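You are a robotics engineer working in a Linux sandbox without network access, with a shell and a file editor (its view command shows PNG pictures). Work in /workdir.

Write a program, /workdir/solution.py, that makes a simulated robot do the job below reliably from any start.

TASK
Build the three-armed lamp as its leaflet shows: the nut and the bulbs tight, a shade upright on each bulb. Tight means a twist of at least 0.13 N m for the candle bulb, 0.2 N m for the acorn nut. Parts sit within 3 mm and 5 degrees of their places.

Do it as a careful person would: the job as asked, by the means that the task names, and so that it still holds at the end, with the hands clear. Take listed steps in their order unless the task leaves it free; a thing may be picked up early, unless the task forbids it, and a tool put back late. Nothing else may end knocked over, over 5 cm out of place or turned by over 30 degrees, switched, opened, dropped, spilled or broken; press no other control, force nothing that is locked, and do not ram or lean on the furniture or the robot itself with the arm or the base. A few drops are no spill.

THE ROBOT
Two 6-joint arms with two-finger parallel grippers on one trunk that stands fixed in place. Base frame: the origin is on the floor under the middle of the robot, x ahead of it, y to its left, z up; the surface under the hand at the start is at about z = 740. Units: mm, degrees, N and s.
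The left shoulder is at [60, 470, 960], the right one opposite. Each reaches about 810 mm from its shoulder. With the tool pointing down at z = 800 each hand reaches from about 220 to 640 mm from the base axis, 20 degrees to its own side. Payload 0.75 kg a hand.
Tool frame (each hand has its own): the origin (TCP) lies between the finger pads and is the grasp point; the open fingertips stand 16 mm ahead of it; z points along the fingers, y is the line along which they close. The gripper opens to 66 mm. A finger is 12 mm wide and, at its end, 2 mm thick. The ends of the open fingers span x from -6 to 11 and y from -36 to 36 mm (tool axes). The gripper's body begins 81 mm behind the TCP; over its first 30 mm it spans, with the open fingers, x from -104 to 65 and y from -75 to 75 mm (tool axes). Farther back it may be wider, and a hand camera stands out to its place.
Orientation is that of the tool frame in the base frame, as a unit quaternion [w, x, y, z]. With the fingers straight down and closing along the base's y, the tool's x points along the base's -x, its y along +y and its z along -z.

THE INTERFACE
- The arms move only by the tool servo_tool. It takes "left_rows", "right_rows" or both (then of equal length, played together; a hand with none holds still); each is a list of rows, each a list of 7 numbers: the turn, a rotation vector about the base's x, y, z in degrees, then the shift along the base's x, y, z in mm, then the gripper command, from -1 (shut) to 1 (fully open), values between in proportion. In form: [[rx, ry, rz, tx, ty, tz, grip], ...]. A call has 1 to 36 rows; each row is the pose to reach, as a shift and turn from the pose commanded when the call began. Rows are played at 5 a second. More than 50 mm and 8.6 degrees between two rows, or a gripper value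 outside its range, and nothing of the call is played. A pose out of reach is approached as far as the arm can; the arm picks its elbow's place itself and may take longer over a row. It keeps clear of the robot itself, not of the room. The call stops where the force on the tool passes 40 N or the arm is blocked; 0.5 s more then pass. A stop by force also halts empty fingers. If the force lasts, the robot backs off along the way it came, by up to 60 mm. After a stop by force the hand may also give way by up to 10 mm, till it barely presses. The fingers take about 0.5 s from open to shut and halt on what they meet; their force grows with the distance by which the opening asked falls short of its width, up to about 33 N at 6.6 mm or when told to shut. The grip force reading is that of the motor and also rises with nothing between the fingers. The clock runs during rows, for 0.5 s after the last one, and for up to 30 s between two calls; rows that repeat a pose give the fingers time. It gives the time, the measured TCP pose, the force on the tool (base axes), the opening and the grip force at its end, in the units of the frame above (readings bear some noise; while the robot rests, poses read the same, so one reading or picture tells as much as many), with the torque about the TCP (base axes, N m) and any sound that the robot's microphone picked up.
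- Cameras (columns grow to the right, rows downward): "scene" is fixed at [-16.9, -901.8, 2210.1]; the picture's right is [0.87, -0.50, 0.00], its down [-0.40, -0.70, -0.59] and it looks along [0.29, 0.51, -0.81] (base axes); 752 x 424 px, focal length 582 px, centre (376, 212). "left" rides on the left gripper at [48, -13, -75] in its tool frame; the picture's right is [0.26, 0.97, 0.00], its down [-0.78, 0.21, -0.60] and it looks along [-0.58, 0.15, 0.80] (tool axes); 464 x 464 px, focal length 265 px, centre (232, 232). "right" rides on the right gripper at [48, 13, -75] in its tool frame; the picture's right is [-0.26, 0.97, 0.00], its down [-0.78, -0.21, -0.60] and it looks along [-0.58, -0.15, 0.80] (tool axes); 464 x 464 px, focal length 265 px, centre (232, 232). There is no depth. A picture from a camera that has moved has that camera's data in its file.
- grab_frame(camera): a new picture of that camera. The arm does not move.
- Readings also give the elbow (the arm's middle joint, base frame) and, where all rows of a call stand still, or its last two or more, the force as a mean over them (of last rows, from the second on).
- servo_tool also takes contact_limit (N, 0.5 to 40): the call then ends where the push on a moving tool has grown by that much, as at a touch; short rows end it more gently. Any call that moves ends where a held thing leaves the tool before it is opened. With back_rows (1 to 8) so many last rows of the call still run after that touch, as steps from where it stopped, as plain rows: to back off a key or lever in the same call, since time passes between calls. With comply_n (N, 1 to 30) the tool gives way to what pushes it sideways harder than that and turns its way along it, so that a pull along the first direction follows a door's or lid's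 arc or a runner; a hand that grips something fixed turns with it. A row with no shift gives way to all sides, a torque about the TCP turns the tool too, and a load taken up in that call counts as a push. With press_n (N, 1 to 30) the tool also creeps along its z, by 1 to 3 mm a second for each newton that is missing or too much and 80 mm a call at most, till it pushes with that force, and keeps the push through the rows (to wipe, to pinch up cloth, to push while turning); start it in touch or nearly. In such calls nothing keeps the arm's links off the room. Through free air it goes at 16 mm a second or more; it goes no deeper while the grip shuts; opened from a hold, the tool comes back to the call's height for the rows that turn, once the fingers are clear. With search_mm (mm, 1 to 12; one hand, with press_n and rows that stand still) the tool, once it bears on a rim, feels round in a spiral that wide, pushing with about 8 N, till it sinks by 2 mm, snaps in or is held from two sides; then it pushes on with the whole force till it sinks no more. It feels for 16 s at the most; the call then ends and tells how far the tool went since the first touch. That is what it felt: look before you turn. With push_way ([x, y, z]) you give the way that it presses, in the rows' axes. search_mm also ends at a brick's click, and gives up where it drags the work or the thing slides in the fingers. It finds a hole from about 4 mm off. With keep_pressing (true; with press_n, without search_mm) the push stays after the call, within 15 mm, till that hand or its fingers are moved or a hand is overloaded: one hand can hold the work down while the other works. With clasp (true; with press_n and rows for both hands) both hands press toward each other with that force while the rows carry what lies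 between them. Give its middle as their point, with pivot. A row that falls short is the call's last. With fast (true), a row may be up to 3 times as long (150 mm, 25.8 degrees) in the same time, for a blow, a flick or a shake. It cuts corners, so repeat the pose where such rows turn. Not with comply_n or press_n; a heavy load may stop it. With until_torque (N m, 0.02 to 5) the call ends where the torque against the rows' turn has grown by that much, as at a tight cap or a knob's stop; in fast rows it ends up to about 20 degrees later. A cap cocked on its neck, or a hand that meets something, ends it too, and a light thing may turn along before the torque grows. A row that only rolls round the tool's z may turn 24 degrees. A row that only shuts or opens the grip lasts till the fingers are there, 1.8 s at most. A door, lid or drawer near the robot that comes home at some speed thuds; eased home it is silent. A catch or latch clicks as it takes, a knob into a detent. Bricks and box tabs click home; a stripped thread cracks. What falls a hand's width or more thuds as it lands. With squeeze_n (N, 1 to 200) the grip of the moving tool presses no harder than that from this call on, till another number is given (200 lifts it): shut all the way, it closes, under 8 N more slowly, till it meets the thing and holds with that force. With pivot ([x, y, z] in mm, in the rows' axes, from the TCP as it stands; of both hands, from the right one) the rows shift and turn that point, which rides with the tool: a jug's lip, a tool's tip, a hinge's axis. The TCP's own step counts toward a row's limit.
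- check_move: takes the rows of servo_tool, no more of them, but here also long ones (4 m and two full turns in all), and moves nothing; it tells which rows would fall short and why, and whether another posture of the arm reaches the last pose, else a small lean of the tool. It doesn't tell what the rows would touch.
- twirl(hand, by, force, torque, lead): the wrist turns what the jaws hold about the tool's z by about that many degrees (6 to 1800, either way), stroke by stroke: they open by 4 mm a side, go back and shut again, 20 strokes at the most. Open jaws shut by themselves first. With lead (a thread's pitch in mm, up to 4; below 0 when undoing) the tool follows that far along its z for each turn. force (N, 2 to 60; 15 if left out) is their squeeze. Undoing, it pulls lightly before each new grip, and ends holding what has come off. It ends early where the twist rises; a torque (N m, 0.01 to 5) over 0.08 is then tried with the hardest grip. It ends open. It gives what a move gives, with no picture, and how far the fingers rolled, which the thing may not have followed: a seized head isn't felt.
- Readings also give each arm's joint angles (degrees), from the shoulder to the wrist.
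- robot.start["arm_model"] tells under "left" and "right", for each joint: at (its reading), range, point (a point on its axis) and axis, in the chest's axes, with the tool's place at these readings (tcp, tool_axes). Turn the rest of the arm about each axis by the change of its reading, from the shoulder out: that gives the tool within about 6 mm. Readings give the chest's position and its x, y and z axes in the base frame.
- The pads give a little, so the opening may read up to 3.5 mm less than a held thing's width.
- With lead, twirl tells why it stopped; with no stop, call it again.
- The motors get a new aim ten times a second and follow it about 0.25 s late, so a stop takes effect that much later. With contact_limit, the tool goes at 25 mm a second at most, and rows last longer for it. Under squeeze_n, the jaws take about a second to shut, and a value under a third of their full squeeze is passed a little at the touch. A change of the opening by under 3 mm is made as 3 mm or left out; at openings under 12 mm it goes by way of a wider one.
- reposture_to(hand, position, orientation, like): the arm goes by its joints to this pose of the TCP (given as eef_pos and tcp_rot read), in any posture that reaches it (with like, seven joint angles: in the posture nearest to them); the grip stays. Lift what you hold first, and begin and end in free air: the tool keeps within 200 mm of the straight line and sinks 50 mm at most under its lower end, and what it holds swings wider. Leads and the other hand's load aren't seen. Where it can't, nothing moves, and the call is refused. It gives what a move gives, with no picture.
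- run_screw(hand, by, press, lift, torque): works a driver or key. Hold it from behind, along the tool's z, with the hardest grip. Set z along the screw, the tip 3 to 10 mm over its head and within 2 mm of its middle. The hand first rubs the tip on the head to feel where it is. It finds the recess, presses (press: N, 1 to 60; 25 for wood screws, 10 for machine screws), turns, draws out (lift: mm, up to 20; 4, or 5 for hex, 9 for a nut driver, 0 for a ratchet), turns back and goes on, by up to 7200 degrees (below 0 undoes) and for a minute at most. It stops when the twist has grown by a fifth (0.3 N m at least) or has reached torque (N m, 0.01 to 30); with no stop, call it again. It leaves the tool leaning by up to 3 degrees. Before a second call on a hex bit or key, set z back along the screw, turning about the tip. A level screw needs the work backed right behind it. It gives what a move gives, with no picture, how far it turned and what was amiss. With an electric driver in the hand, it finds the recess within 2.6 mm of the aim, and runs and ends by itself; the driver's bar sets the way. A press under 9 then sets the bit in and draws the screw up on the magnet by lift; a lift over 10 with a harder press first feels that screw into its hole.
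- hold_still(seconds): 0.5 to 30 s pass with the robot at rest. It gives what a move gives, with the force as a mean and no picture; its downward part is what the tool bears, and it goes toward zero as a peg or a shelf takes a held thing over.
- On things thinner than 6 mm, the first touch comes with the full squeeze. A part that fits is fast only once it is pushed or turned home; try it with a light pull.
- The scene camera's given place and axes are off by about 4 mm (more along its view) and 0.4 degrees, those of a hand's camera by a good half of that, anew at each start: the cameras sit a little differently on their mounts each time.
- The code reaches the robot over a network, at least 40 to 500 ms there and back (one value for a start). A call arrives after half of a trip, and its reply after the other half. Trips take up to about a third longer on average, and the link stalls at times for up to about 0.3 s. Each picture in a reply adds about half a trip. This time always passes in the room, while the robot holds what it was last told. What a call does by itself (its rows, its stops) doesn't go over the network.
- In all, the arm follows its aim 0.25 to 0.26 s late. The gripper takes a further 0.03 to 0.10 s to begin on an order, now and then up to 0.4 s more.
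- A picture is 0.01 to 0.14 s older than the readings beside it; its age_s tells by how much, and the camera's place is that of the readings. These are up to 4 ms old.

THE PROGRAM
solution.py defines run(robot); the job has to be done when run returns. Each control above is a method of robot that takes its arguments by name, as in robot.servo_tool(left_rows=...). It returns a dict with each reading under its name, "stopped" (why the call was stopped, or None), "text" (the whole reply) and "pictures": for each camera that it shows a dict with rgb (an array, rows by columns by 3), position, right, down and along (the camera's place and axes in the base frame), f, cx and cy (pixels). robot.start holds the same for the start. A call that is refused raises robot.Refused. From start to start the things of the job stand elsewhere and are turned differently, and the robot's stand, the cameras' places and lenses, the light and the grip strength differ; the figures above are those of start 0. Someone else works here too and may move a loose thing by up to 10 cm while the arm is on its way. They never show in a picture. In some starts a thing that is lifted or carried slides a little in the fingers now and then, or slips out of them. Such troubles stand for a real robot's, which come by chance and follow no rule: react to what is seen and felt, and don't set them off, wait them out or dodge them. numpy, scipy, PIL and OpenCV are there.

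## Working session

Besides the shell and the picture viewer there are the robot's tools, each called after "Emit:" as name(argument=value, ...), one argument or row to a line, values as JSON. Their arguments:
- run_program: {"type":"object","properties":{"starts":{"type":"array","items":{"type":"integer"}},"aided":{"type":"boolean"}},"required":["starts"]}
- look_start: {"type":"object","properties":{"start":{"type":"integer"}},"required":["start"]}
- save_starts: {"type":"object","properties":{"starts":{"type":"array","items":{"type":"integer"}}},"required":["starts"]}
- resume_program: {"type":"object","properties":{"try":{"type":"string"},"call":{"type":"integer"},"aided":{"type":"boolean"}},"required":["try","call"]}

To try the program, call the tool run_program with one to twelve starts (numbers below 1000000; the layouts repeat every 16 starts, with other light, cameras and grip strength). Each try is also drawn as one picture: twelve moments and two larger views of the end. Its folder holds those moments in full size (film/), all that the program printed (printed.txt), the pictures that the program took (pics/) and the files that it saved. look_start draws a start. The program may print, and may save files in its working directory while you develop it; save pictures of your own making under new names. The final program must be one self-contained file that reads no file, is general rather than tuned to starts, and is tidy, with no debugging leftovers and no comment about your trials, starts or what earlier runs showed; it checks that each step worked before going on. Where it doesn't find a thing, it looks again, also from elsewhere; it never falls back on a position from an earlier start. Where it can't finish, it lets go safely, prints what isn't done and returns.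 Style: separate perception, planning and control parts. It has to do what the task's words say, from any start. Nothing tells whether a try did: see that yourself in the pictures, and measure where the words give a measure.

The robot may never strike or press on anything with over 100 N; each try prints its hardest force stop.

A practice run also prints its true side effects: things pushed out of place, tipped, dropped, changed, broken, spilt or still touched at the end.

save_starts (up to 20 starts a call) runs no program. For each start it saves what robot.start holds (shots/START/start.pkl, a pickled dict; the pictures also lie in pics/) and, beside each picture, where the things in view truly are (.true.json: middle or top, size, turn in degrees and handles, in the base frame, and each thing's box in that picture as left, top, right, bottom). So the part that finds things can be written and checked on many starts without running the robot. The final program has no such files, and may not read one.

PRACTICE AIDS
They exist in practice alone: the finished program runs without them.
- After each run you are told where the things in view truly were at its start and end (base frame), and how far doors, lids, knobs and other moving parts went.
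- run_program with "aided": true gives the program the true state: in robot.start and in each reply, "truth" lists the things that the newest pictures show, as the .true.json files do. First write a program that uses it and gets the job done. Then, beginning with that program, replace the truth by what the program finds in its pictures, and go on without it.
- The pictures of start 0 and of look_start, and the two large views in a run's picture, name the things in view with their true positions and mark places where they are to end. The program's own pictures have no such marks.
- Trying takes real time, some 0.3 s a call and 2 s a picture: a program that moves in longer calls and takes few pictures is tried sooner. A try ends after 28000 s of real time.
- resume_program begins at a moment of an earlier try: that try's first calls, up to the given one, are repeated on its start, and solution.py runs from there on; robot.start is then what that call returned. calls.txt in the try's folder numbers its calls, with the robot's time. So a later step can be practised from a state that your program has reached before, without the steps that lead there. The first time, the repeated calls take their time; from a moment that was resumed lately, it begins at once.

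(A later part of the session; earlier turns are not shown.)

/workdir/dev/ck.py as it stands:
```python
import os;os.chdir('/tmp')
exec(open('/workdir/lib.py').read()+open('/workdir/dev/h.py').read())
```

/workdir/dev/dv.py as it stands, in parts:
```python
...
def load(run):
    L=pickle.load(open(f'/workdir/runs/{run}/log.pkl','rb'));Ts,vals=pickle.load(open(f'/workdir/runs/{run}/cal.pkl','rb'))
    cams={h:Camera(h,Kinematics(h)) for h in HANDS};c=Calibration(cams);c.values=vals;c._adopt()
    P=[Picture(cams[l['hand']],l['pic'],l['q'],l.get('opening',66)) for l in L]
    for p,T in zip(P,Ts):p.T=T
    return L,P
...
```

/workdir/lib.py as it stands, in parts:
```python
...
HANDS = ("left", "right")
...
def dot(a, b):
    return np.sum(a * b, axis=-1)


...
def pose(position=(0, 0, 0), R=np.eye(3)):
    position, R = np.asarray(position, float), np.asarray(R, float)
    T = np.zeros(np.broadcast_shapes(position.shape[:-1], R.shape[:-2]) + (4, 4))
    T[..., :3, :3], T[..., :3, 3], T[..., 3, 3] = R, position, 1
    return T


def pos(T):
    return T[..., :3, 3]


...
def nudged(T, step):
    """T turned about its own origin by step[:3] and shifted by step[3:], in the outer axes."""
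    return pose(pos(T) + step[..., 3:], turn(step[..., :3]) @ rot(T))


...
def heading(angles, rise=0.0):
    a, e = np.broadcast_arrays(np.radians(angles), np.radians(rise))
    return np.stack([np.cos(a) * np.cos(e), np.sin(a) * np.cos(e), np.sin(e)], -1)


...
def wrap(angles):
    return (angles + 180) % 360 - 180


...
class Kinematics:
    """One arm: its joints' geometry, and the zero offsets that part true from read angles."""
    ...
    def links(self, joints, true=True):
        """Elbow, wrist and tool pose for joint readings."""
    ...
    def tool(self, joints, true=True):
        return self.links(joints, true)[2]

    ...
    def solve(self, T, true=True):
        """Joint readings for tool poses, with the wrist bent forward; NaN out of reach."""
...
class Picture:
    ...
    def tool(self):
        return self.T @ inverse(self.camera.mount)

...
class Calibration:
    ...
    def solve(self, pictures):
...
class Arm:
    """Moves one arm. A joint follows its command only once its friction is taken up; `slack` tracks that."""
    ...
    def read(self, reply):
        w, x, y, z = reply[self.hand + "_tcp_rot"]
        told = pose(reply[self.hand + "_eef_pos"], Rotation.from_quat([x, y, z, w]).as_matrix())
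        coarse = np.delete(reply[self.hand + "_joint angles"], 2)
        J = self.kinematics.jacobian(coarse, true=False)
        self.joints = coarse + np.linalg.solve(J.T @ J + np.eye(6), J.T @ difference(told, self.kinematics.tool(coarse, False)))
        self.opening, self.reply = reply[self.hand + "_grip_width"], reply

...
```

```bash
cd /workdir; cat > dev/cl.py <<'E'
"""cl.py run from to hand : calls with readings"""
import pickle,sys,glob,numpy as np
np.set_printoptions(precision=1,suppress=True,linewidth=220)
d=glob.glob(f'/workdir/runs/{sys.argv[1]}*')[0];a,b=map(int,sys.argv[2:4]);h=sys.argv[4]
for n,k,kw,o in pickle.load(open(d+'/calls.pkl','rb')):
    if a<=n<=b and (h+'_rows' in kw or kw.get('hand')==h):
        r=kw.get(h+'_rows');f=lambda v,p=1:' '.join(f'{x:.{p}f}' for x in v)
        print(n,k[:5],(f'{len(r)}r[{f(r[-1])}]' if r is not None else ''),*[f'{x[:5]}={y}' for x,y in kw.items() if x in('press_n','until_torque','squeeze_n','search_mm')],'STOP' if o['stopped'] else '','p',f(o[h+'_eef_pos']),'F',f(o[h+'_contact_force'],0),'Tz',f'{o[h+"_torque"][2]:.2f}','j6',o[h+'_joint angles'][6],'w',o[h+'_grip_width'],*[v for x,v in o.items() if 'sound' in x and v])
E
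python dev/cl.py 023_start108 589 613 right; python dev/cl.py 023_start108 960 982 right
```

```text
589 servo 2r[0.0 0.0 0.0 0.0 0.0 0.0 0.5]  p 417.7 -65.8 996.3 F -5 -6 -3 Tz 0.00 j6 -160.4 w 50.0
590 servo 7r[1.1 -0.3 -1.8 1.1 -5.6 -33.0 0.5]  p 416.4 -66.9 953.9 F 6 8 1 Tz 0.00 j6 -160.0 w 50.0
591 servo 1r[0.3 -0.8 -0.2 2.8 0.6 6.5 0.5]  p 417.0 -68.7 955.1 F 1 2 -2 Tz 0.07 j6 -159.5 w 50.0
592 servo 6r[-0.4 0.8 0.7 1.1 3.1 -30.8 0.5]  p 420.5 -63.8 945.2 F 0 1 2 Tz -0.03 j6 -160.1 w 50.0
593 servo 1r[-1.2 0.7 -0.5 -2.0 -3.4 -10.9 0.5]  p 417.9 -66.7 935.0 F 0 1 2 Tz 0.05 j6 -160.1 w 50.0
594 servo 1r[-0.4 0.2 -0.2 -0.4 -0.7 -1.7 0.5]  p 418.3 -68.6 932.1 F 1 1 1 Tz 0.06 j6 -159.8 w 50.0
595 servo 6r[0.0 0.0 0.0 0.0 0.0 0.0 -1.0] squee=200  p 417.0 -68.3 931.2 F -2 -3 0 Tz 0.00 j6 -159.6 w 31.6
596 servo 2r[0.0 0.0 0.0 0.0 0.0 0.0 0.5]  p 416.5 -68.8 931.3 F -2 -3 -1 Tz -0.03 j6 -159.6 w 50.4
597 servo 2r[0.1 -0.1 6.5 0.0 0.0 0.0 0.5]  p 416.6 -68.7 929.0 F 1 1 1 Tz -0.06 j6 -165.8 w 50.4
598 servo 3r[-0.1 0.1 -6.0 0.0 0.0 0.0 0.5]  p 416.7 -68.8 928.2 F -1 -2 1 Tz 0.06 j6 -160.3 w 50.4
599 servo 1r[1.9 -1.2 -0.4 2.3 3.9 16.7 0.5]  p 418.3 -65.7 933.5 F 5 5 0 Tz 0.05 j6 -159.8 w 50.4
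600 servo 1r[-0.5 0.4 0.4 -1.8 -2.7 -3.9 0.5]  p 417.4 -66.9 930.8 F 6 8 0 Tz -0.02 j6 -159.8 w 50.4
601 servo 1r[0.5 -0.5 0.0 1.7 1.2 5.6 0.5]  p 417.4 -67.0 932.5 F 3 4 -1 Tz -0.09 j6 -159.9 w 50.4
602 servo 6r[0.0 0.0 0.0 0.0 0.0 0.0 -1.0] squee=200  p 417.4 -67.9 933.4 F -2 -1 -1 Tz -0.07 j6 -159.9 w 31.6
603 servo 21r[1.8 8.0 -159.8 0.0 0.0 0.0 -1.0] until=0.08  p 418.3 -66.8 942.0 F -2 -1 -1 Tz 0.06 j6 -0.7 w 31.6
604 servo 21r[1.8 8.0 -159.8 0.0 0.0 0.0 -1.0] until=0.08  p 421.6 -66.7 941.7 F 2 2 2 Tz 0.05 j6 159.7 w 31.6
605 servo 2r[0.0 0.0 0.0 0.0 0.0 0.0 0.5]  p 421.4 -66.8 941.7 F 4 4 1 Tz -0.01 j6 159.7 w 50.4
606 servo 16r[0.4 1.7 -34.2 0.0 0.0 0.0 0.5]  p 422.4 -67.9 939.7 F 5 6 1 Tz -0.09 j6 -165.7 w 50.4
607 servo 3r[0.1 0.3 -6.0 0.0 0.0 0.0 0.5]  p 422.0 -68.9 939.9 F 2 2 0 Tz 0.03 j6 -160.2 w 50.4
608 servo 1r[-1.6 1.5 0.5 -8.4 2.7 -20.3 0.5]  p 414.9 -65.3 931.0 F 0 1 2 Tz 0.03 j6 -159.5 w 50.4
609 servo 1r[0.3 -0.3 -0.1 7.2 -2.8 3.3 0.5]  p 415.0 -66.9 928.6 F -7 -7 -2 Tz -0.08 j6 -159.8 w 50.4
610 servo 1r[0.5 -0.4 -0.2 2.8 0.1 2.0 0.5]  p 419.9 -67.4 929.5 F -2 -2 -1 Tz 0.01 j6 -160.3 w 50.4
611 servo 1r[-0.1 -0.4 0.0 -6.1 1.0 6.2 0.5]  p 419.8 -67.8 929.5 F 4 4 -0 Tz 0.04 j6 -159.8 w 50.4
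612 servo 6r[0.0 0.0 0.0 0.0 0.0 0.0 -1.0] squee=200  p 418.6 -68.9 927.7 F 3 3 -0 Tz 0.05 j6 -159.7 w 0.0
613 servo 2r[0.0 0.0 0.0 0.0 0.0 0.0 -0.5]  p 418.2 -69.0 927.9 F 4 3 0 Tz 0.06 j6 -159.6 w 15.0
960 servo 1r[-0.1 0.4 -0.6 -2.2 9.4 -9.4 0.5]  p 226.5 -90.4 925.8 F -2 -6 -1 Tz 0.06 j6 -160.1 w 50.2
961 servo 1r[0.1 -0.5 -0.1 -1.0 -4.9 5.9 0.5]  p 226.7 -90.3 926.5 F 2 4 -1 Tz 0.04 j6 -159.6 w 50.2
962 servo 1r[-0.1 0.3 0.3 -2.2 -4.3 -1.5 0.5]  p 223.9 -94.2 926.1 F 3 6 -1 Tz -0.05 j6 -160.0 w 50.2
963 servo 1r[-0.1 -0.2 -0.9 6.1 3.2 -1.0 0.5]  p 224.8 -93.7 928.0 F -2 -4 -1 Tz 0.01 j6 -160.0 w 50.2
964 servo 6r[0.0 0.0 0.0 0.0 0.0 0.0 -1.0] squee=200  p 228.2 -95.7 928.3 F -2 -6 -1 Tz 0.00 j6 -159.6 w 32.0
965 servo 21r[3.8 6.3 -159.8 0.0 0.0 0.0 -1.0] until=0.08  p 220.3 -97.9 926.9 F -6 -9 4 Tz 0.04 j6 1.5 w 32.0
966 servo 21r[3.7 6.2 -158.4 0.0 0.0 0.0 -1.0] until=0.08  p 221.5 -90.4 925.5 F -2 1 -1 Tz 0.08 j6 159.7 w 32.0
967 servo 2r[0.0 0.0 0.0 0.0 0.0 0.0 0.5]  p 225.6 -92.4 925.6 F 0 0 -2 Tz 0.01 j6 159.8 w 50.0
968 servo 16r[0.8 1.3 -34.2 0.0 0.0 0.0 0.5]  p 228.7 -95.0 929.1 F -2 -5 -1 Tz -0.07 j6 -166.2 w 50.0
969 servo 3r[0.1 0.2 -6.0 0.0 0.0 0.0 0.5]  p 228.1 -94.1 929.4 F -2 -4 -0 Tz 0.03 j6 -161.0 w 50.0
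970 servo 1r[0.2 0.3 -0.6 -5.3 3.4 -2.8 0.5]  p 225.1 -89.8 928.4 F -0 -2 -0 Tz 0.07 j6 -160.0 w 50.0
971 servo 1r[-1.1 0.1 -0.7 3.2 -6.7 -4.1 0.5]  p 225.3 -91.9 926.9 F 0 0 2 Tz 0.02 j6 -159.7 w 50.0
972 servo 6r[0.0 0.0 0.0 0.0 0.0 0.0 -1.0] squee=200  p 225.4 -92.1 926.7 F 0 1 4 Tz 0.05 j6 -159.3 w 32.2
973 servo 21r[2.6 3.6 -159.9 0.0 0.0 0.0 -1.0] until=0.08 STOP p 221.2 -97.8 925.7 F -0 -1 1 Tz -0.24 j6 -38.1 w 32.2
974 servo 3r[-0.0 0.0 -2.0 0.0 0.0 0.0 -1.0]  p 221.2 -97.9 925.8 F -1 -1 -1 Tz 0.26 j6 -37.4 w 32.2
975 servo 3r[-0.0 0.0 -2.0 0.0 0.0 0.0 -1.0]  p 221.0 -97.8 925.8 F -1 -2 -4 Tz 0.29 j6 -35.4 w 32.2
976 servo 3r[-0.0 0.0 -2.0 0.0 0.0 0.0 -1.0]  p 220.7 -97.5 925.7 F -0 -0 1 Tz 0.27 j6 -33.2 w 32.2
977 servo 3r[-0.0 0.0 -2.0 0.0 0.0 0.0 -1.0]  p 220.7 -97.3 925.9 F -2 -3 -2 Tz 0.30 j6 -31.3 w 32.2
978 servo 3r[-0.0 0.0 -2.0 0.0 0.0 0.0 -1.0]  p 220.4 -97.1 925.8 F -1 1 1 Tz 0.27 j6 -29.0 w 32.2
979 servo 3r[-0.0 0.0 -2.0 0.0 0.0 0.0 -1.0]  p 220.2 -97.0 925.8 F -1 1 -1 Tz 0.30 j6 -27.3 w 32.2
980 servo 3r[-0.0 0.0 -2.0 0.0 0.0 0.0 -1.0]  p 219.8 -97.2 925.9 F -0 0 -2 Tz 0.62 j6 -25.7 w 32.2
981 servo 2r[0.0 0.0 0.0 0.0 0.0 0.0 1.0]  p 219.6 -97.6 925.9 F -1 -2 -0 Tz 0.05 j6 -24.8 w 66.0
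982 servo 7r[0.8 -0.2 0.7 -2.7 1.5 61.3 1.0]  p 219.8 -97.3 978.4 F 0 0 -3 Tz 0.04 j6 -24.5 w 66.0
```

```bash
cd /workdir; python dev/cl.py 023_start101 294 310 left
```

```text
294 servo 6r[0.0 0.0 0.0 0.0 0.0 0.0 -1.0] squee=200  p 374.1 28.2 883.3 F -0 -1 4 Tz 0.01 j6 160.3 w 23.5
295 servo 21r[1.9 -2.7 -160.0 0.0 0.0 0.0 -1.0] until=0.08  p 373.3 31.4 882.4 F -2 4 5 Tz 0.09 j6 0.2 w 23.5
296 servo 21r[1.9 -2.7 -160.0 0.0 0.0 0.0 -1.0] until=0.08  p 375.4 29.0 881.8 F 4 -6 6 Tz 0.09 j6 -159.7 w 23.5
297 servo 2r[0.0 0.0 0.0 0.0 0.0 0.0 0.2]  p 375.2 29.1 881.9 F -1 2 0 Tz 0.00 j6 -159.7 w 39.4
298 servo 16r[0.4 -0.6 -34.3 0.0 0.0 0.0 0.2]  p 375.2 30.2 881.1 F -2 3 1 Tz -0.05 j6 165.5 w 39.4
299 servo 3r[0.1 -0.1 -6.0 0.0 0.0 0.0 0.2]  p 375.1 30.1 881.0 F -2 1 0 Tz 0.05 j6 160.1 w 39.4
300 servo 1r[-1.1 -0.8 0.6 5.5 1.5 9.2 0.2]  p 376.7 29.1 880.5 F 5 -6 0 Tz 0.05 j6 159.8 w 39.4
301 servo 6r[0.0 0.0 0.0 0.0 0.0 0.0 -1.0] squee=200  p 374.3 27.9 881.3 F 2 -6 -1 Tz 0.02 j6 159.7 w 23.5
302 servo 21r[4.1 -5.7 -159.8 0.0 0.0 0.0 -1.0] until=0.08 STOP p 374.2 27.4 881.4 F -1 2 0 Tz -0.22 j6 151.8 w 23.5
303 servo 3r[0.0 -0.0 -2.0 0.0 0.0 0.0 -1.0]  p 374.2 27.4 881.4 F 0 1 1 Tz 0.23 j6 151.0 w 23.5
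304 servo 3r[0.0 -0.0 -2.0 0.0 0.0 0.0 -1.0]  p 374.1 27.4 881.4 F -1 2 1 Tz 0.26 j6 149.1 w 23.5
305 servo 3r[0.0 -0.0 -2.0 0.0 0.0 0.0 -1.0]  p 374.0 27.4 881.4 F -2 1 -0 Tz 0.30 j6 147.1 w 23.5
306 servo 3r[0.0 -0.0 -2.0 0.0 0.0 0.0 -1.0]  p 374.0 27.6 881.4 F -2 1 0 Tz 0.31 j6 145.2 w 23.5
307 servo 3r[0.0 -0.0 -2.0 0.0 0.0 0.0 -1.0]  p 373.9 27.8 881.4 F -2 2 -1 Tz 0.31 j6 143.1 w 23.5
308 servo 3r[0.0 -0.0 -2.0 0.0 0.0 0.0 -1.0]  p 373.9 27.8 881.4 F -1 2 -0 Tz 0.31 j6 141.2 w 23.5
309 servo 3r[0.0 -0.0 -2.0 0.0 0.0 0.0 -1.0]  p 373.9 28.0 881.4 F -1 1 0 Tz 0.36 j6 139.3 w 23.5
310 servo 2r[0.0 0.0 0.0 0.0 0.0 0.0 1.0]  p 373.7 28.3 881.6 F -1 1 -0 Tz 0.05 j6 138.5 w 65.9
```

```bash
cd /workdir; cat > /tmp/aim.py <<'E'
exec(open('/workdir/dev/ck.py').read())
import glob
START=pickle.load(open('/workdir/shots/0/start.pkl','rb'))
def track(run,hand):
    arm=Arm(types.SimpleNamespace(start=START),hand);K=arm.kinematics;aim=None;out=[]
    for n,k,kw,o in pickle.load(open(f'/workdir/runs/{run}/calls.pkl','rb')):
        if k=='reposture_to' and kw['hand']==hand:
            w,x,y,z=kw['orientation'];aim=pose(kw['position'],Rotation.from_quat([x,y,z,w]).as_matrix())
        elif k=='servo_tool' and hand+'_rows' in kw:
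            if o['stopped'] or 'press_n' in kw:aim=None
            if aim is not None:aim=nudged(aim,kw[hand+'_rows'][-1][:6].astype(float))
        else:continue
        arm.read(o)
        if aim is not None:out.append((n,'until_torque' in kw,arm.joints,wrap(K.solve(aim,False)-arm.joints),pos(aim)-pos(K.tool(arm.joints,False)),len(kw.get(hand+'_rows',[]))))
    return out
if __name__=='__main__':
  for run in ('023_start108','023_start101','023_start99','023_start96','023_start98'):
    for hand in HANDS:
        o=track(run,hand);d=np.array([r[3] for r in o]);c=np.array([r[4] for r in o]);st=np.array([r[1] for r in o])
        print(run[-3:],hand[0],len(o),'pct10',np.nanpercentile(d,10,0),'pct90',np.nanpercentile(d,90,0),'z',np.nanpercentile(c[:,2],[10,50,90]).round(1))
        if st.any():print('      strokes',st.sum(),'mean',d[st].mean(0),'sd',d[st].std(0),'xyz',c[st].mean(0).round(1),c[st].std(0).round(1))
  print([(r[0],r[4].round(1).tolist()) for r in track('023_start108','right') if 593<r[0]<608])
E
python /tmp/aim.py
```

```text
108 l 384 pct10 [-0.35 -2.01 -1.1  -0.2  -0.36 -0.36] pct90 [ 0.31 -0.41  0.05  0.42  0.3   0.39] z [ 3.7 11.1 22.5]
      strokes 19 mean [-0.12 -1.43 -0.7  -0.01 -0.08 -0.36] sd [0.23 0.55 0.39 0.17 0.5  0.14] xyz [ 3.1 -3.5 16.9] [2.9 2.1 6.3]
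108 r 287 pct10 [-0.34 -2.03 -1.05 -0.28 -0.36 -0.36] pct90 [ 0.4  -0.27  0.16  0.42  0.28  0.42] z [ 2.8  9.9 20.6]
      strokes 14 mean [-0.2  -1.17 -0.65 -0.06 -0.05  0.26] sd [0.29 0.35 0.28 0.32 0.6  0.16] xyz [ 3.3  2.  13.3] [3.  2.9 3.6]
101 l 230 pct10 [-0.36 -2.03 -1.12 -0.32 -0.33 -0.48] pct90 [ 0.32 -0.33  0.18  0.4   0.31  0.48] z [ 3.5  9.8 21.6]
      strokes 14 mean [-0.04 -1.18 -0.62 -0.02  0.22 -0.43] sd [0.22 0.66 0.35 0.16 0.39 0.13] xyz [ 2.3 -2.4 14.4] [1.9 2.8 7.7]
101 r 191 pct10 [-0.35 -1.94 -1.13 -0.4  -0.46 -0.37] pct90 [ 0.35 -0.32  0.    0.42  0.33  0.54] z [ 3.9 10.7 21.5]
      strokes 6 mean [-0.14 -1.3  -0.63  0.11  0.07  0.48] sd [0.09 0.38 0.3  0.15 0.24 0.15] xyz [ 2.5  1.9 14.6] [0.9 1.1 4.8]
t99 l 408 pct10 [-0.34 -2.03 -1.11 -0.28 -0.34 -0.42] pct90 [ 0.32 -0.36 -0.01  0.49  0.31  0.45] z [ 4.2 10.7 22.2]
      strokes 25 mean [ 0.   -1.3  -0.63 -0.   -0.2  -0.39] sd [0.23 0.49 0.42 0.18 0.49 0.13] xyz [ 2.4 -3.6 15.6] [2.2 2.4 5.7]
t99 r 312 pct10 [-0.28 -2.21 -1.09 -0.32 -0.4  -0.54] pct90 [ 0.3  -0.36  0.13  0.53  0.32  0.46] z [ 4.2 11.1 24.9]
      strokes 6 mean [-0.27 -1.37 -0.51  0.02  0.    0.46] sd [0.21 0.53 0.33 0.15 0.18 0.2 ] xyz [ 3.6  0.4 15. ] [2.  1.1 6. ]
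t96 l 233 pct10 [-0.29 -2.06 -0.96 -0.32 -0.38 -0.64] pct90 [ 0.31 -0.35  0.22  0.39  0.32  0.48] z [ 3.9  9.8 20.2]
      strokes 13 mean [-0.13 -1.61  0.35  0.12 -0.67 -0.74] sd [0.27 0.53 0.56 0.27 0.94 0.16] xyz [ 2.2 -1.8 13.9] [2.4 1.9 5.6]
t96 r 199 pct10 [-0.37 -1.94 -1.21 -0.29 -0.22 -0.42] pct90 [ 0.38 -0.41 -0.03  0.38  0.35  0.4 ] z [ 4.5 12.6 21.1]
      strokes 6 mean [-0.04 -1.11 -0.78 -0.21 -0.1   0.35] sd [0.24 0.3  0.24 0.3  0.3  0.14] xyz [ 3.3  2.  14.7] [2.3 1.8 3.6]
t98 l 255 pct10 [-0.33 -2.13 -1.15 -0.53 -0.42 -0.65] pct90 [ 0.35 -0.26  0.11  0.46  0.33  0.44] z [ 3.  10.  22.6]
      strokes 6 mean [ 0.21 -1.12 -0.48  0.03 -0.09 -0.37] sd [0.24 0.57 0.29 0.24 0.13 0.22] xyz [ 0.2 -3.6 11.8] [2.3 0.7 5.2]
t98 r 516 pct10 [-0.28 -2.06 -1.25 -0.27 -0.34 -0.36] pct90 [ 0.29 -0.33  0.05  0.36  0.45  0.49] z [ 4.9 10.4 21.2]
      strokes 27 mean [ 0.08 -1.28 -0.7   0.03  0.26  0.51] sd [0.19 0.48 0.53 0.24 0.48 0.19] xyz [ 1.1  3.4 14.6] [2.  2.1 5.2]
[(594, [1.4, -0.4, 5.1]), (595, [2.8, -0.7, 6.0]), (596, [3.3, -0.2, 5.9]), (597, [3.1, -0.3, 8.2]), (598, [3.0, -0.2, 9.0]), (599, [3.8, 0.6, 20.4]), (600, [2.8, -0.9, 19.2]), (601, [4.5, 0.5, 23.1]), (602, [4.5, 1.3, 22.2]), (603, [3.6, 0.2, 13.6]), (604, [0.3, 0.1, 13.9]), (605, [0.5, 0.2, 13.9]), (606, [-0.5, 1.3, 15.9]), (607, [-0.1, 2.3, 15.7])]
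```

```bash
cd /workdir; cat > /tmp/aim2.py <<'E'
__name__='x';exec(open('/tmp/aim.py').read())
np.set_printoptions(precision=3)
D=[]
for run in ('023_start108','023_start101','023_start99','023_start96','023_start98'):
    C={c[0]:c for c in pickle.load(open(f'/workdir/runs/{run}/calls.pkl','rb'))}
    for hand in HANDS:
        o=track(run,hand);K=Kinematics(hand)
        for a,b in zip(o,o[1:]):
            if C[b[0]][1]!='servo_tool' or C[b[0]][2][hand+'_rows'][-1][6]<-0.9 or b[5]>9:continue
            e,w,T=K.links(b[2],False);out=heading(b[2][0]*K.signs[0]);L=[dot(p-K.shoulder,out) for p in (e,w,pos(T))]
            D.append([*b[3],*(b[2]-a[2]),*L,b[5],int(run[9:]),hand=='left'])
D=np.array(D);D=D[~np.isnan(D).any(1)];Le,Lw,Lt=D[:,12:15].T/1000;one=np.ones(len(D))
for j,F in ((1,[one,Le,Lw,Lt]),(2,[one,Lw-Le,Lt-Lw]),(4,[one,Lt-Lw]),(0,[one,Lt]),(3,[one]),(5,[one])):
    F=np.array(F).T
    for s in (1,-1):
      for nm,rows in (('1row',D[:,15]==1),('more',D[:,15]>1)):
        m=(D[:,6+j]*s>0.25)&rows&(np.abs(D[:,6+j])<(1.5 if nm=='1row' else 99));c=np.linalg.lstsq(F[m],D[m,j],rcond=None)[0]
        print('j',j+1,'dir',s,nm,m.sum(),'mean',D[m,j].mean().round(2),'sd',D[m,j].std().round(2),'coef',c,'res',(D[m,j]-F[m]@c).std().round(2))
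E
python /tmp/aim2.py
```

```text
j 2 dir 1 1row 97 mean -0.5 sd 0.19 coef [ 0.024  1.095 -1.548 -0.002] res 0.18
j 2 dir 1 more 245 mean -0.48 sd 0.24 coef [ 0.189 -0.35  -1.364  0.095] res 0.2
j 2 dir -1 1row 37 mean -1.96 sd 0.35 coef [-0.014  0.125 -0.781 -3.184] res 0.18
j 2 dir -1 more 90 mean -1.63 sd 0.6 coef [ 0.065 -1.302 -2.226 -1.266] res 0.25
j 3 dir 1 1row 103 mean -0.19 sd 0.34 coef [ 0.581 -2.717  0.982] res 0.33
j 3 dir 1 more 238 mean -0.1 sd 0.32 coef [ 0.245 -1.322 -0.789] res 0.32
j 3 dir -1 1row 102 mean -0.88 sd 0.39 coef [-0.374 -1.712 -1.895] res 0.38
j 3 dir -1 more 139 mean -0.85 sd 0.31 coef [-0.48  -1.163 -1.551] res 0.3
j 5 dir 1 1row 96 mean -0.04 sd 0.27 coef [-0.034 -0.644] res 0.27
j 5 dir 1 more 108 mean -0.03 sd 0.27 coef [-0.011 -0.863] res 0.26
j 5 dir -1 1row 149 mean -0.0 sd 0.32 coef [ 0.004 -0.657] res 0.32
j 5 dir -1 more 324 mean -0.07 sd 0.31 coef [-0.066 -0.358] res 0.31
j 1 dir 1 1row 23 mean 0.24 sd 0.1 coef [0.081 0.32 ] res 0.09
j 1 dir 1 more 122 mean 0.28 sd 0.14 coef [0.27  0.015] res 0.14
j 1 dir -1 1row 33 mean -0.27 sd 0.16 coef [-0.309  0.083] res 0.16
j 1 dir -1 more 121 mean -0.29 sd 0.1 coef [-0.349  0.146] res 0.1
j 4 dir 1 1row 58 mean 0.06 sd 0.26 coef [0.057] res 0.26
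j 4 dir 1 more 130 mean 0.19 sd 0.39 coef [0.188] res 0.39
j 4 dir -1 1row 56 mean 0.04 sd 0.35 coef [0.039] res 0.35
j 4 dir -1 more 158 mean -0.09 sd 0.35 coef [-0.093] res 0.35
j 6 dir 1 1row 86 mean 0.22 sd 0.28 coef [0.217] res 0.28
j 6 dir 1 more 222 mean 0.28 sd 0.34 coef [0.279] res 0.34
j 6 dir -1 1row 49 mean -0.17 sd 0.19 coef [-0.166] res 0.19
j 6 dir -1 more 190 mean -0.29 sd 0.34 coef [-0.288] res 0.34
```

```bash
cd /workdir; python dev/lg.py 023_start96 165 300 'recheck|mark|around|stock \[\]|look at|refit col|lined|load|pressed'; python dev/lg.py 023_start96 643 663 'recheck|mark|around|stock \[\]'; python dev/cl.py 023_start96 650 663 left; echo; python dev/lg.py 023_start98 815 845 'recheck|mark|around|stock \[\]|look at'; python dev/cl.py 023_start98 829 833 left
```

```text
 165 refit arm [1.0 1.1 -.22 .66 -.06 .37] [.84 .71] [276 165] q .74
 165 inspect [1.6 .66 .37]
 165 fetch arm [676 361 764] left scores [6.5] width 20.7 lean 18.2 shift to [539 570 759]
 169 refit arm [-.40 -1.1 -.11 .33 -.13 -1.6] [.81] [253] q .77
 175 shut [-.06 -.24 -.18 .25 -.60 1.2] width 20.7 19.9
 184 refit arm [-.77 3.7 2.9 -5.9 -1.4 .66] [.21] [261] q .13
 184 MISHAP the arm is not where it should be
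 184 at put_down < shift_one < add_part < next_move < work
 199 stock [('arm', [545, 516, 755], .59)]
 206 stock [('arm', [545, 516, 755], .59)]
 206 fetch arm [545 516 755] left scores [-3.9] width 20.7 lean 6.5 tilt 105 [-.16 -.16]
 208 refit arm [-.50 -.43 -.17 -.01 .02 -.41] [.61] [203] q .57
 212 shut [-.03 .30 -.09 -1.2 -.08 .72] width 20.7 19.9
 213 call {} | stopped in row 8 (left hand): the held thing left the tool
 213 MISHAP the left arm was stopped: stopped in row 8 (left hand): the held thing left the tool
 213 at glide < pick_up < fetch < fit_one < add_part < next_move < work
 225 stock [('arm', [520, 512, 756], .64)]
 225 fetch arm [520 512 756] left scores [-1.2] width 20.7 lean 5.7 tilt 90 [-.16 -.16]
 228 refit arm [.56 .90 -.21 -.12 .16 -.00] [.63] [206] q .58
 233 shut [.23 .23 .15 -.31 1.4 -.72] width 20.7 18.5
 234 hand over arm to right [408 29.4 951] 13.1 True
 247 shut [.21 -.10 -.34 .64 .40 -1.0] width 13.1 13.4
 271 lowered [.54 .66 .86]
 276 refit arm [-.09 -.62 -1.5 -.37 -.31 -.01] [.80 .80] [164 124] q .78
 276 inspect [1.6 .49 -.01]
 276 fetch cover [540 -420 750] right scores [5.2] width 51.6 lean .04 tilt .00 [2.7 2.7]
 279 refit cover [-.41 .33 -.00 -.16 .87 .11] [.89] [109] q .89
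 283 shut [.34 -.07 .28 .21 1.4 .01] width 51.6 49.8
 286 call {} | stopped in row 7 (right hand): the held thing left the tool
 286 MISHAP the right arm was stopped on its way: stopped in row 7 (right hand): the held thing left the tool
 286 at follow < go < line_up < mount < fit_one < add_part < next_move < work
 300 stock [('cover', [545, -373, 748], .83)]
 300 fetch cover [545 -373 748] right scores [3.5] width 51.6 lean .48 tilt .00 [2.7 2.7]
 643 refit bulb [.13 .33 .07 -1.1 -.10 -.68] [.78 .89] [90 68] q .81
 643 inspect [.36 1.1 -.68]
 643 fetch bulb [283 336 757] left scores [3.2 3.0] width 35.3 lean 20.8 tilt 75 [4.0 4.0]
 645 refit bulb [.58 -.18 -.03 .25 -.47 .39] [.90] [90] q .89
 651 shut [.52 .34 .20 -1.3 1.9 .35] width 35.3 33.0
 652 call {} | stopped in row 6 (left hand): the held thing left the tool
 652 MISHAP the left arm was stopped: stopped in row 6 (left hand): the held thing left the tool
 652 at glide < pick_up < fetch < fit_one < add_part < next_move < work
 663 call {} | None [] | left hand out of reach, approached as far as the arm can: row 22 (row 22: the arm would meet the robot's body; short by 12.0 mm and 7.0 degrees) / left joints allow a turn about the too
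 663 MISHAP the left arm was stopped on its way: out of reach
 663 at follow < view < look_at < look_again < work
 663 Traceback (most recent call last):
 663 END clock 1286 cpu 94
650 servo 1r[0.1 0.1 -0.8 0.3 -0.1 -1.2 0.5]  p 281.5 321.9 762.5 F -1 1 2 Tz 0.02 j6 -35.6 w 50.0
651 servo 6r[0.0 0.0 0.0 0.0 0.0 0.0 -1.0] squee=14  p 280.5 323.1 761.8 F -2 1 1 Tz 0.01 j6 -35.9 w 33.0
652 servo 8r[-1.4 -1.5 -0.1 7.1 -6.9 52.3 -1.0] STOP p 285.2 319.1 802.7 F 1 0 0 Tz -0.02 j6 -41.5 w 0.0
653 servo 6r[0.0 0.0 0.0 0.0 0.0 0.0 -1.0] squee=14  p 285.2 319.2 802.7 F 0 0 1 Tz 0.00 j6 -41.5 w 0.0
654 servo 2r[0.0 0.0 0.0 0.0 0.0 0.0 -0.5]  p 284.9 319.6 802.8 F 1 2 1 Tz -0.03 j6 -41.5 w 14.9
655 servo 2r[0.0 0.0 0.0 0.0 0.0 0.0 1.0]  p 284.4 319.5 802.5 F 1 0 -0 Tz -0.06 j6 -41.5 w 65.9
656 repos   p 284.2 319.7 801.5 F 0 -0 1 Tz -0.02 j6 -41.5 w 65.9
657 servo 18r[-15.2 -10.1 78.3 -28.4 -31.0 102.9 1.0]  p 253.1 293.6 901.3 F -1 2 -1 Tz -0.06 j6 20.6 w 65.9
659 servo 17r[-22.6 14.1 -89.6 126.5 74.7 14.7 1.0]  p 377.8 363.5 914.3 F -4 -0 0 Tz 0.04 j6 -108.0 w 65.9
661 servo 33r[-26.1 -7.5 -151.5 -52.7 -170.8 -11.9 1.0]  p 327.2 197.0 902.7 F -3 3 1 Tz -0.03 j6 132.8 w 65.9
663 servo 25r[20.1 -29.7 -140.5 -175.7 215.9 7.0 1.0]  p 157.5 402.6 935.3 F -0 -1 2 Tz 0.03 j6 -2.7 w 65.9

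 815 load bulb [8.6 3.3 -2.8 2.4 -1.4 .91] [.44 .81] [96 79]
 815 lowered [4.5 3.4 -1.3]
 822 load bulb [3.5 6.2 -4.1 .97 1.6 4.5] [.50 .76] [88 77]
 822 refit arm [-.13 .36 -.55 .04 .20 .35] [.60 .80] [71 126] q .68
 822 lined [5.1 4.0 -12.4]
 832 load bulb [-.68 -.03 -1.1 -5.7 1.8 7.1] [.66 .88] [84 78]
 832 refit arm [-.50 .38 1.1 -.08 -1.5 -.32] [.77 .85] [64 131] q .76
 832 lined [.34 .84 -12.2]
 833 call {} | stopped in row 5 (left hand): the held thing left the tool
 833 MISHAP the left arm was stopped: stopped in row 5 (left hand): the held thing left the tool
 833 at glide < line_up < mount < fit_one < add_part < next_move < work
 845 stock [('bulb', [233, -92, 928], .38)]
829 servo 1r[0.2 -0.3 -0.4 -2.6 1.6 0.5 -1.0]  p 225.8 -83.4 938.0 F 5 -12 -22 Tz 0.08 j6 -80.8 w 33.1
830 servo 1r[-0.3 -0.1 -0.3 -1.2 0.2 3.4 -1.0]  p 224.1 -84.0 938.5 F 4 -19 -22 Tz 0.13 j6 -80.8 w 33.1
833 servo 5r[-0.3 0.3 1.2 -0.2 -0.3 19.0 -1.0] STOP p 203.5 -96.5 1021.5 F -0 -1 1 Tz 0.00 j6 -83.1 w 0.0
```

```bash
cd /workdir; cat > dev/ov.py <<'E'
"""ov.py out run:call[,call] ... : sheet of overlays"""
import sys,glob,cv2,numpy as np
ims=[]
for a in sys.argv[1:]:
    run,ns=a.split(':');d=glob.glob(f'/workdir/runs/{run}*')[0]
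    for n in ns.split(','):ims+=[cv2.imread(f) for f in sorted(glob.glob(f'{d}/ov/{int(n):04d}_*.jpg'))]
W=min(4,len(ims));ims+=[ims[0]*0]*(-len(ims)%W)
cv2.imwrite('/tmp/ov.png',np.vstack([np.hstack(ims[i:i+W]) for i in range(0,len(ims),W)]))
E
python dev/ov.py 023_start108:867,872 023_start98:815,822; python dev/lg.py 023_start98 800 815; python dev/cl.py 023_start98 810 817 left
```

```text
 800 load bulb [-1.9 .33 1.4 .43 -.36 .76] [.44 .72] [96 90]
 800 refit arm [.06 -.06 .08 -.17 -.08 -.13] [.56 .82] [79 132] q .70
 800 lined [.49 2.0 .54]
 807 load bulb [-.10 .08 .04 .02 .04 .32] [.45 .77] [97 89]
 807 refit arm [.06 -.28 -.19 .17 -.09 .55] [.57 .79] [75 134] q .67
 807 lined [.18 .68 1.2]
 812 pressed [.90 2.3 3.8]
 813 call {'press_n': 4, 'push_way': [0, 0, -1], 'search_mm': 3} | None [] | left joints allow a turn about the tool's z of: [100, -240] / the left tool went since the first touch: [-1.1, -.50, -6.7]
 813 searched [1.3 2.0 -3.0]
 815 load bulb [8.6 3.3 -2.8 2.4 -1.4 .91] [.44 .81] [96 79]
 815 lowered [4.5 3.4 -1.3]
810 servo 1r[-0.2 0.0 0.0 -1.1 -0.2 0.9 -1.0]  p 224.3 -85.6 938.0 F 1 -4 -2 Tz -0.08 j6 -72.9 w 33.4
811 servo 5r[1.0 0.0 -0.2 -1.3 -0.6 -18.2 -1.0]  p 224.0 -86.5 934.8 F 0 0 3 Tz 0.03 j6 -71.6 w 33.4
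812 servo 7r[0.0 0.0 0.0 0.0 0.0 0.0 -1.0] press=4  p 224.6 -86.8 932.5 F 1 2 5 Tz 0.03 j6 -71.1 w 33.4
813 servo 7r[0.0 0.0 0.0 0.0 0.0 0.0 -1.0] press=4 searc=3  p 223.5 -87.2 925.7 F 2 4 4 Tz -0.16 j6 -69.9 w 33.1
816 servo 6r[-0.8 0.1 0.0 -0.1 -0.9 29.7 -1.0]  p 223.2 -84.8 927.6 F 1 -4 -7 Tz -0.04 j6 -72.5 w 33.1
817 repos   p 223.2 -84.7 927.4 F -0 3 1 Tz 0.00 j6 -72.6 w 33.1
```

View /tmp/ov.png

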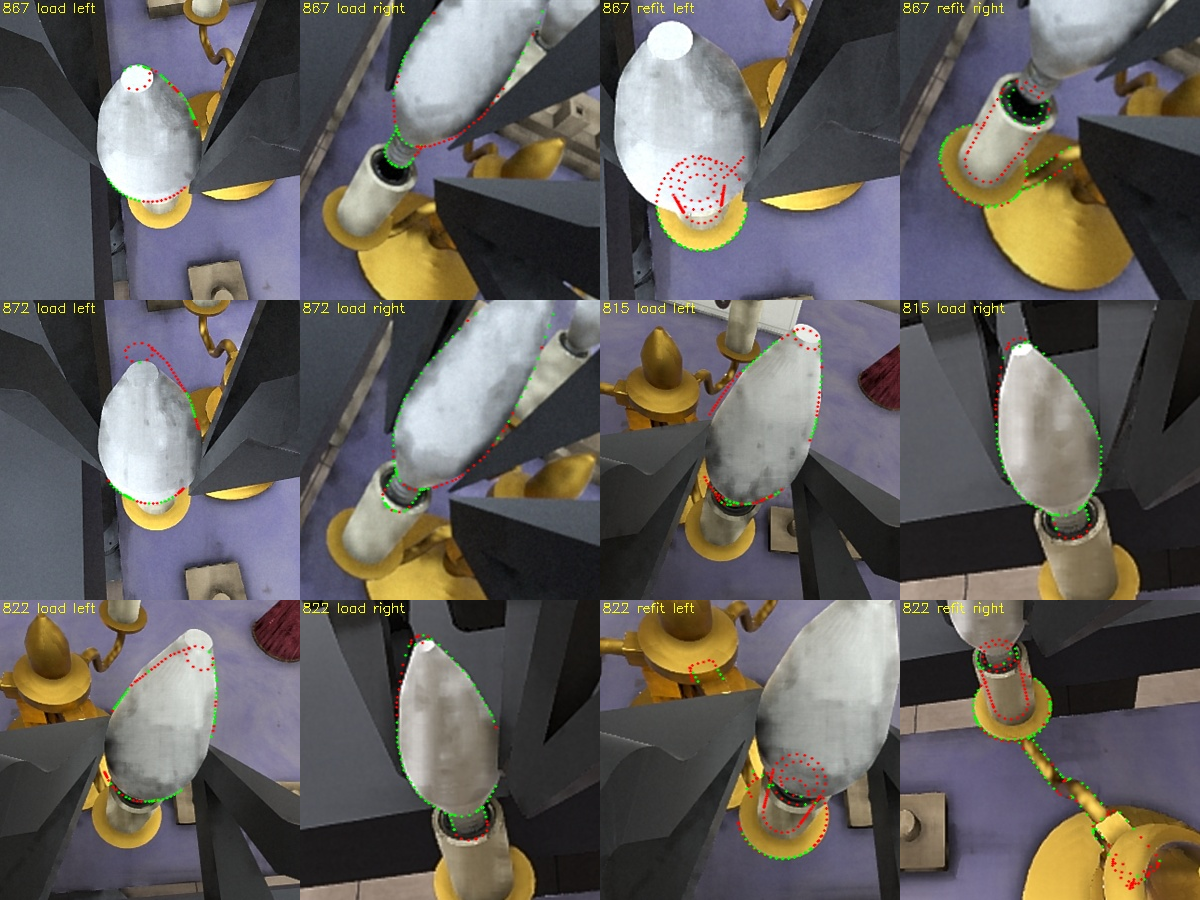

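```bash
cd /workdir; python dev/lg.py 023_start98 911 1013 'recheck (?!shade|col)|mark|around|stock \[\]|look at| at '; echo; python dev/lg.py 023_start99 940 1079 'recheck|mark|around|stock \[\]|look at|refit bulb'; python dev/lg.py 023_start99 410 420 'XX'
```

```text
 911 refit bulb [-.50 -.17 .07 -.02 -1.5 -1.9] [.97 .74] [85 58] q .85
 911 inspect [.53 1.5 -1.9]
 911 fetch shade [460 -502 780] right scores [4.3 4.3 4.3] width 6.5 lean 16.8 tilt 17.5 [1.3 .71]
 914 refit shade [-.58 -.22 .98 -.08 .34 -.62] [.56] [399] q .49
 919 shut [.07 -.37 .37 3.0 -.62 .56] width 6.5 3.7
 925 load shade [-.00 1.8 4.0 -2.2 .48 -.80] [.39 .57] [468 196]
 925 refit bulb [.20 .12 .00 .57 4.0 -1.1] [.00 .79] [5 53] q .67
 925 lined [1.3 6.7 17.0]
 934 load shade [.72 -.09 1.7 -.29 -.11 .36] [.37 .56] [475 204]
 934 refit bulb [.10 .02 .00 .20 .56 -.21] [.15 .89] [16 37] q .58
 934 lined [1.2 .97 2.1]
 942 load shade [-1.9 .93 5.3 -1.6 1.5 -2.2] [.44 .46] [448 226]
 942 lowered [1.6 1.4 5.7]
 947 refit bulb [.09 -.09 -.03 -.45 -1.2 .01] [.28 .21] [15 54] q .12
 947 refit shade [-2.1 .46 -.18 -1.5 -4.4 1.1] [.25 .37] [280 413] q .28
 947 inspect [.00 .00 .00]
 947 MISHAP the shade did not stay in its place
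 957 recheck column [329 -35.2 805] [-.18 -3.2 .40] q .89
 957 recheck shade [424 -91 923] [-2.7 -5.8 4.2] q .56
 957 fetch shade [306 -436 778] right scores [4.2 4.2 3.0] width 6.5 lean 17.2 tilt 17.5 [1.3 .70]
 959 refit shade [-.13 -.46 -.28 .02 -.23 .09] [.58] [383] q .50
 964 shut [-.02 .31 -.25 .88 -.17 .70] width 6.5 3.9
 970 load shade [1.2 -1.3 -2.8 -.55 -.14 .13] [.41 .58] [482 200]
 970 refit bulb [.07 -.01 -.00 -.41 1.6 -.74] [.50 .68] [18 47] q .55
 970 lined [.37 5.0 11.8]
 975 load shade [-.10 .29 1.0 -.21 .22 .24] [.40 .49] [484 263]
 975 refit bulb [-.03 -.11 .01 .50 .56 .31] [.41 .81] [21 33] q .56
 975 lined [.15 .49 .66]
 981 load shade [-2.0 -.89 -2.5 .49 1.6 -2.1] [.44 .48] [448 254]
 981 lowered [1.9 1.2 3.5]
 986 refit bulb [-.05 .05 .00 -.35 .18 .81] [.86 .49] [19 43] q .34
 986 refit shade [-.93 .68 -.58 -.71 -1.3 1.8] [.53 .56] [329 379] q .50
 986 inspect [1.1 1.5 1.8]
 986 fetch shade [564 -374 778] right scores [4.2 3.0] width 6.5 lean 17.3 tilt 17.5 [1.3 .70]
 989 refit shade [-.07 .59 .49 -.85 -.58 -.51] [.61] [394] q .49
 993 shut [-.07 .72 .12 -2.3 1.00 -1.9] width 6.5 3.7
 994 MISHAP no way was found to pass the shade to the left hand
1003 refit shade [.48 .35 -2.6 .79 .84 -.55] [.54] [414] q .46
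1013 recheck shade [582 -339 778] [-.18 -.15 .15] q .59
1013 fetch shade [581 -339 778] right scores [3.0 4.2] width 6.5 lean 17.2 tilt 17.5 [1.3 .70]

 940 inspect [.66 1.2 -1.6]
 940 fetch shade [475 -382 778] right scores [2.8 .81 2.8] width 6.5 lean 16.0 tilt 17.5 [1.3 -.28]
 942 refit shade [1.2 -.86 -.05 .52 3.6 .30] [.63] [428] q .48
 947 shut [-.10 -.31 .39 -1.2 2.0 -1.8] width 6.5 3.6
 953 load shade [-.51 -2.8 6.8 1.6 -1.2 -.73] [.43 .65] [351 157]
 953 lined [.93 5.6 15.1]
 961 load shade [.67 .35 -1.8 .27 .17 -.56] [.47 .57] [360 182]
 961 lined [.61 1.2 2.9]
 966 load shade [2.0 -.60 3.3 .51 -2.0 -1.3] [.51 .55] [363 239]
 966 lowered [1.7 .98 1.5]
 971 refit shade [-1.4 .22 2.5 .05 -1.2 -.00] [.65 .62] [276 426] q .57
 971 inspect [1.4 1.2 -.00]
 971 fetch shade [625 -350 778] right scores [.81 2.8] width 6.5 lean 17.4 tilt 17.5 [1.3 -.28]
 973 refit shade [.11 -.12 -.07 -.39 -.58 .85] [.64] [420] q .55
 979 shut [.15 -.01 .27 -.80 1.1 -.68] width 6.5 4.0
 989 load shade [-1.1 -2.0 5.6 1.4 -.58 1.2] [.42 .56] [365 187]
 989 lined [.47 4.1 10.7]
 998 load shade [-.10 2.7 -7.8 .23 -.37 .82] [.43 .52] [359 196]
 998 lined [.72 3.0 -3.3]
1002 load shade [.42 -.88 2.1 .09 .32 -.58] [.40 .53] [363 212]
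1002 lined [.31 2.1 .73]
1006 load shade [1.9 2.9 .42 .53 .44 -1.9] [.37 .56] [350 203]
1006 lined [3.5 1.2 3.0]
1012 load shade [-1.9 -1.7 -2.3 -1.0 -.39 1.4] [.42 .51] [360 201]
1012 lined [2.9 2.6 -3.0]
1021 load shade [.12 -4.1 10.2 .17 .16 -.46] [.44 .46] [363 198]
1021 lined [.89 1.6 3.1]
1029 MISHAP the shade could not be lined up
1029 at line_up < mount < fit_one < add_part < next_move < work
1040 refit shade [1.3 .26 1.5 -.31 .84 -.05] [.63] [450] q .48
1063 fetch shade [520 -242 778] right scores [.79 2.8] width 6.5 lean 17.4 tilt 17.5 [1.3 -.27]
1066 refit shade [-.07 -1.1 .06 .51 -.26 1.1] [.65] [423] q .51
1071 shut [.03 -.24 .26 .06 1.2 .41] width 6.5 3.8
1075 call {} | None [] | right hand out of reach, approached as far as the arm can: row 33 (row 33: the arm is stretched; short by 21.0 mm and 4.0 degrees) / right joints allow a turn about the tool's z of: [12
1075 MISHAP the right arm was stopped on its way: out of reach
1075 at follow < go < line_up < mount < fit_one < add_part < next_move < work
1076 MISHAP the right arm cannot go straight there
1076 at slide < free_hands < work
1077 MISHAP the right arm cannot go straight there
1077 at slide < free_hands < work
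1078 MISHAP the right arm cannot go straight there
1078 at slide < free_hands < work
1079 MISHAP the right arm cannot go straight there
1079 at slide < free_hands < work
 411 load nut [-7.6 -4.2 -7.4 -1.9 -.84 3.0] [.65 .47] [47 72]
 411 refit column [.02 -.07 .30 .00 -.21 -.01] [.56 .89] [18 175] q .85
 411 lined [3.7 1.9 13.4]
 414 load nut [.66 .42 -1.1 .13 -1.2 -.15] [.66 .63] [48 63]
 414 refit column [-.17 -.15 .45 -.03 .05 .28] [.61 .90] [66 169] q .79
 414 lined [1.7 1.8 1.6]
 418 load nut [8.3 -.50 5.4 .06 -.07 -.27] [.66 .45] [48 63]
 418 refit column [-.05 .05 .38 .03 .11 .22] [.62 .88] [68 171] q .77
 418 lined [.22 .37 .02]
 419 MISHAP row 1 steps farther than a row can; nothing moved
 419 at _answer < call < g < play < settle < lower < mount < fit_one < add_part < next_move < work
```

```bash
cd /workdir; cat > /tmp/t1.py <<'E'
__name__='x';exec(open('/tmp/aim.py').read())
for r in track('023_start99','right'):
    if r[0]>1062:print(r[0],r[2].round(1),r[3].round(2))
C={c[0]:c for c in pickle.load(open(f'/workdir/runs/023_start99/calls.pkl','rb'))}
print([(n,C[n][1],len(C[n][2].get('right_rows',[]))) for n in range(1070,1077)])
K=Kinematics('right');arm=Arm(types.SimpleNamespace(start=START),'right')
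aim=None
for n,k,kw,o in C.values():
    if k=='reposture_to' and kw['hand']=='right':w,x,y,z=kw['orientation'];aim=pose(kw['position'],Rotation.from_quat([x,y,z,w]).as_matrix())
    elif 'right_rows' in kw and aim is not None:
        T=nudged(aim,kw['right_rows'][:,:6].astype(float));aim=T[-1]
        if n in(1074,1075):print(n,K.solve(T,False)[::3].round(1),o['right_joint angles'])
E
python /tmp/t1.py; grep -A1 "^1075" runs/023_start99/log.txt | head -2 | cut -c1-420
```

```text
1064 [21.1 31.  80.9 19.  57.9 16.7] [-0.26 -2.12  0.13  0.37 -0.48 -0.26]
1065 [21.1 30.9 80.9 19.  57.9 16.7] [-0.25 -2.09  0.11  0.36 -0.46 -0.3 ]
1067 [21.1 30.6 81.4 19.  57.9 16.5] [-0.23 -1.8  -0.41  0.34 -0.46 -0.06]
1068 [22.3 35.1 81.9 20.8 51.2 14.7] [ 0.28 -0.62 -0.25  0.17 -0.27 -0.4 ]
1069 [22.9 37.8 81.6 21.2 49.  13.8] [ 0.25 -0.49 -0.91  0.15 -0.1  -0.18]
1070 [23.1 38.1 81.6 21.2 49.  13.8] [ 0.13 -0.41 -0.96  0.25 -0.05  0.26]
1071 [23.1 38.2 81.5 21.3 48.9 13.8] [ 0.11 -0.5  -0.89  0.16  0.06  0.29]
1072 [23.1 34.8 79.1 20.  55.  16.2] [ 0.1  -2.05 -1.03  0.04  0.16  0.04]
1075 [ 61.6  47.4  12.9  14.1 102.4  52.3] [nan nan nan nan nan nan]
1076 [ 61.6  47.5  13.   14.1 102.2  52.2] [nan nan nan nan nan nan]
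1077 [ 61.6  47.5  13.1  14.2 102.2  52.2] [nan nan nan nan nan nan]
1078 [ 61.6  47.5  13.1  14.2 102.2  52.2] [nan nan nan nan nan nan]
1079 [ 61.6  47.5  13.2  14.2 102.2  52.2] [nan nan nan nan nan nan]
1080 [ 61.6  47.5  13.2  14.2 102.2  52.2] [nan nan nan nan nan nan]
1082 [ 61.6  48.1  14.1  14.2 102.3  52.1] [ 0.02 -0.56 -0.94  0.   -0.1   0.09]
1083 [ 20.2 -26.4 124.9  -0.1  70.7  52.3] [-0.41 -0.61 -0.32 -0.11 -0.01 -0.08]
1084 [ 20.2 -26.4 124.9  -0.1  70.7  52.3] [-0.4  -0.6  -0.35 -0.11 -0.01 -0.08]
[(1070, 'servo_tool', 1), (1071, 'servo_tool', 6), (1072, 'servo_tool', 8), (1073, 'servo_tool', 0), (1074, 'servo_tool', 0), (1075, 'servo_tool', 36), (1076, 'servo_tool', 6)]
1075 [[ 23.2  32.2  77.1  19.8  56.6  16.7]
 [ 23.2  29.2  71.1  18.9  65.3  19.2]
 [ 23.2  27.4  67.3  18.3  70.6  20.8]
 [ 27.3  26.9  61.2  15.9  75.7  31.3]
 [ 32.3  26.4  53.6  13.1  82.1  44.1]
 [ 37.2  26.   45.7  10.3  88.5  56.8]
 [ 42.2  25.9  37.    7.5  95.4  69.7]
 [ 44.5  28.   33.6   7.3  97.5  72. ]
 [ 49.6  33.4  27.5   9.3  98.8  65.9]
 [ 54.8  39.6  19.9  11.4 100.9  60. ]
 [  nan   nan   nan   nan   nan   nan]
 [  nan   nan   nan   nan   nan   nan]] [61.6, 47.4, 0.0, 12.9, 14.1, 102.4, 52.3]
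1075       call {} | None [] | right hand out of reach, approached as far as the arm can: row 33 (row 33: the arm is stretched; short by 21.0 mm and 4.0 degrees) / right joints allow a turn about the tool's z of: [120.0, -220.0]
1075 MISHAP the right arm was stopped on its way: out of reach
```

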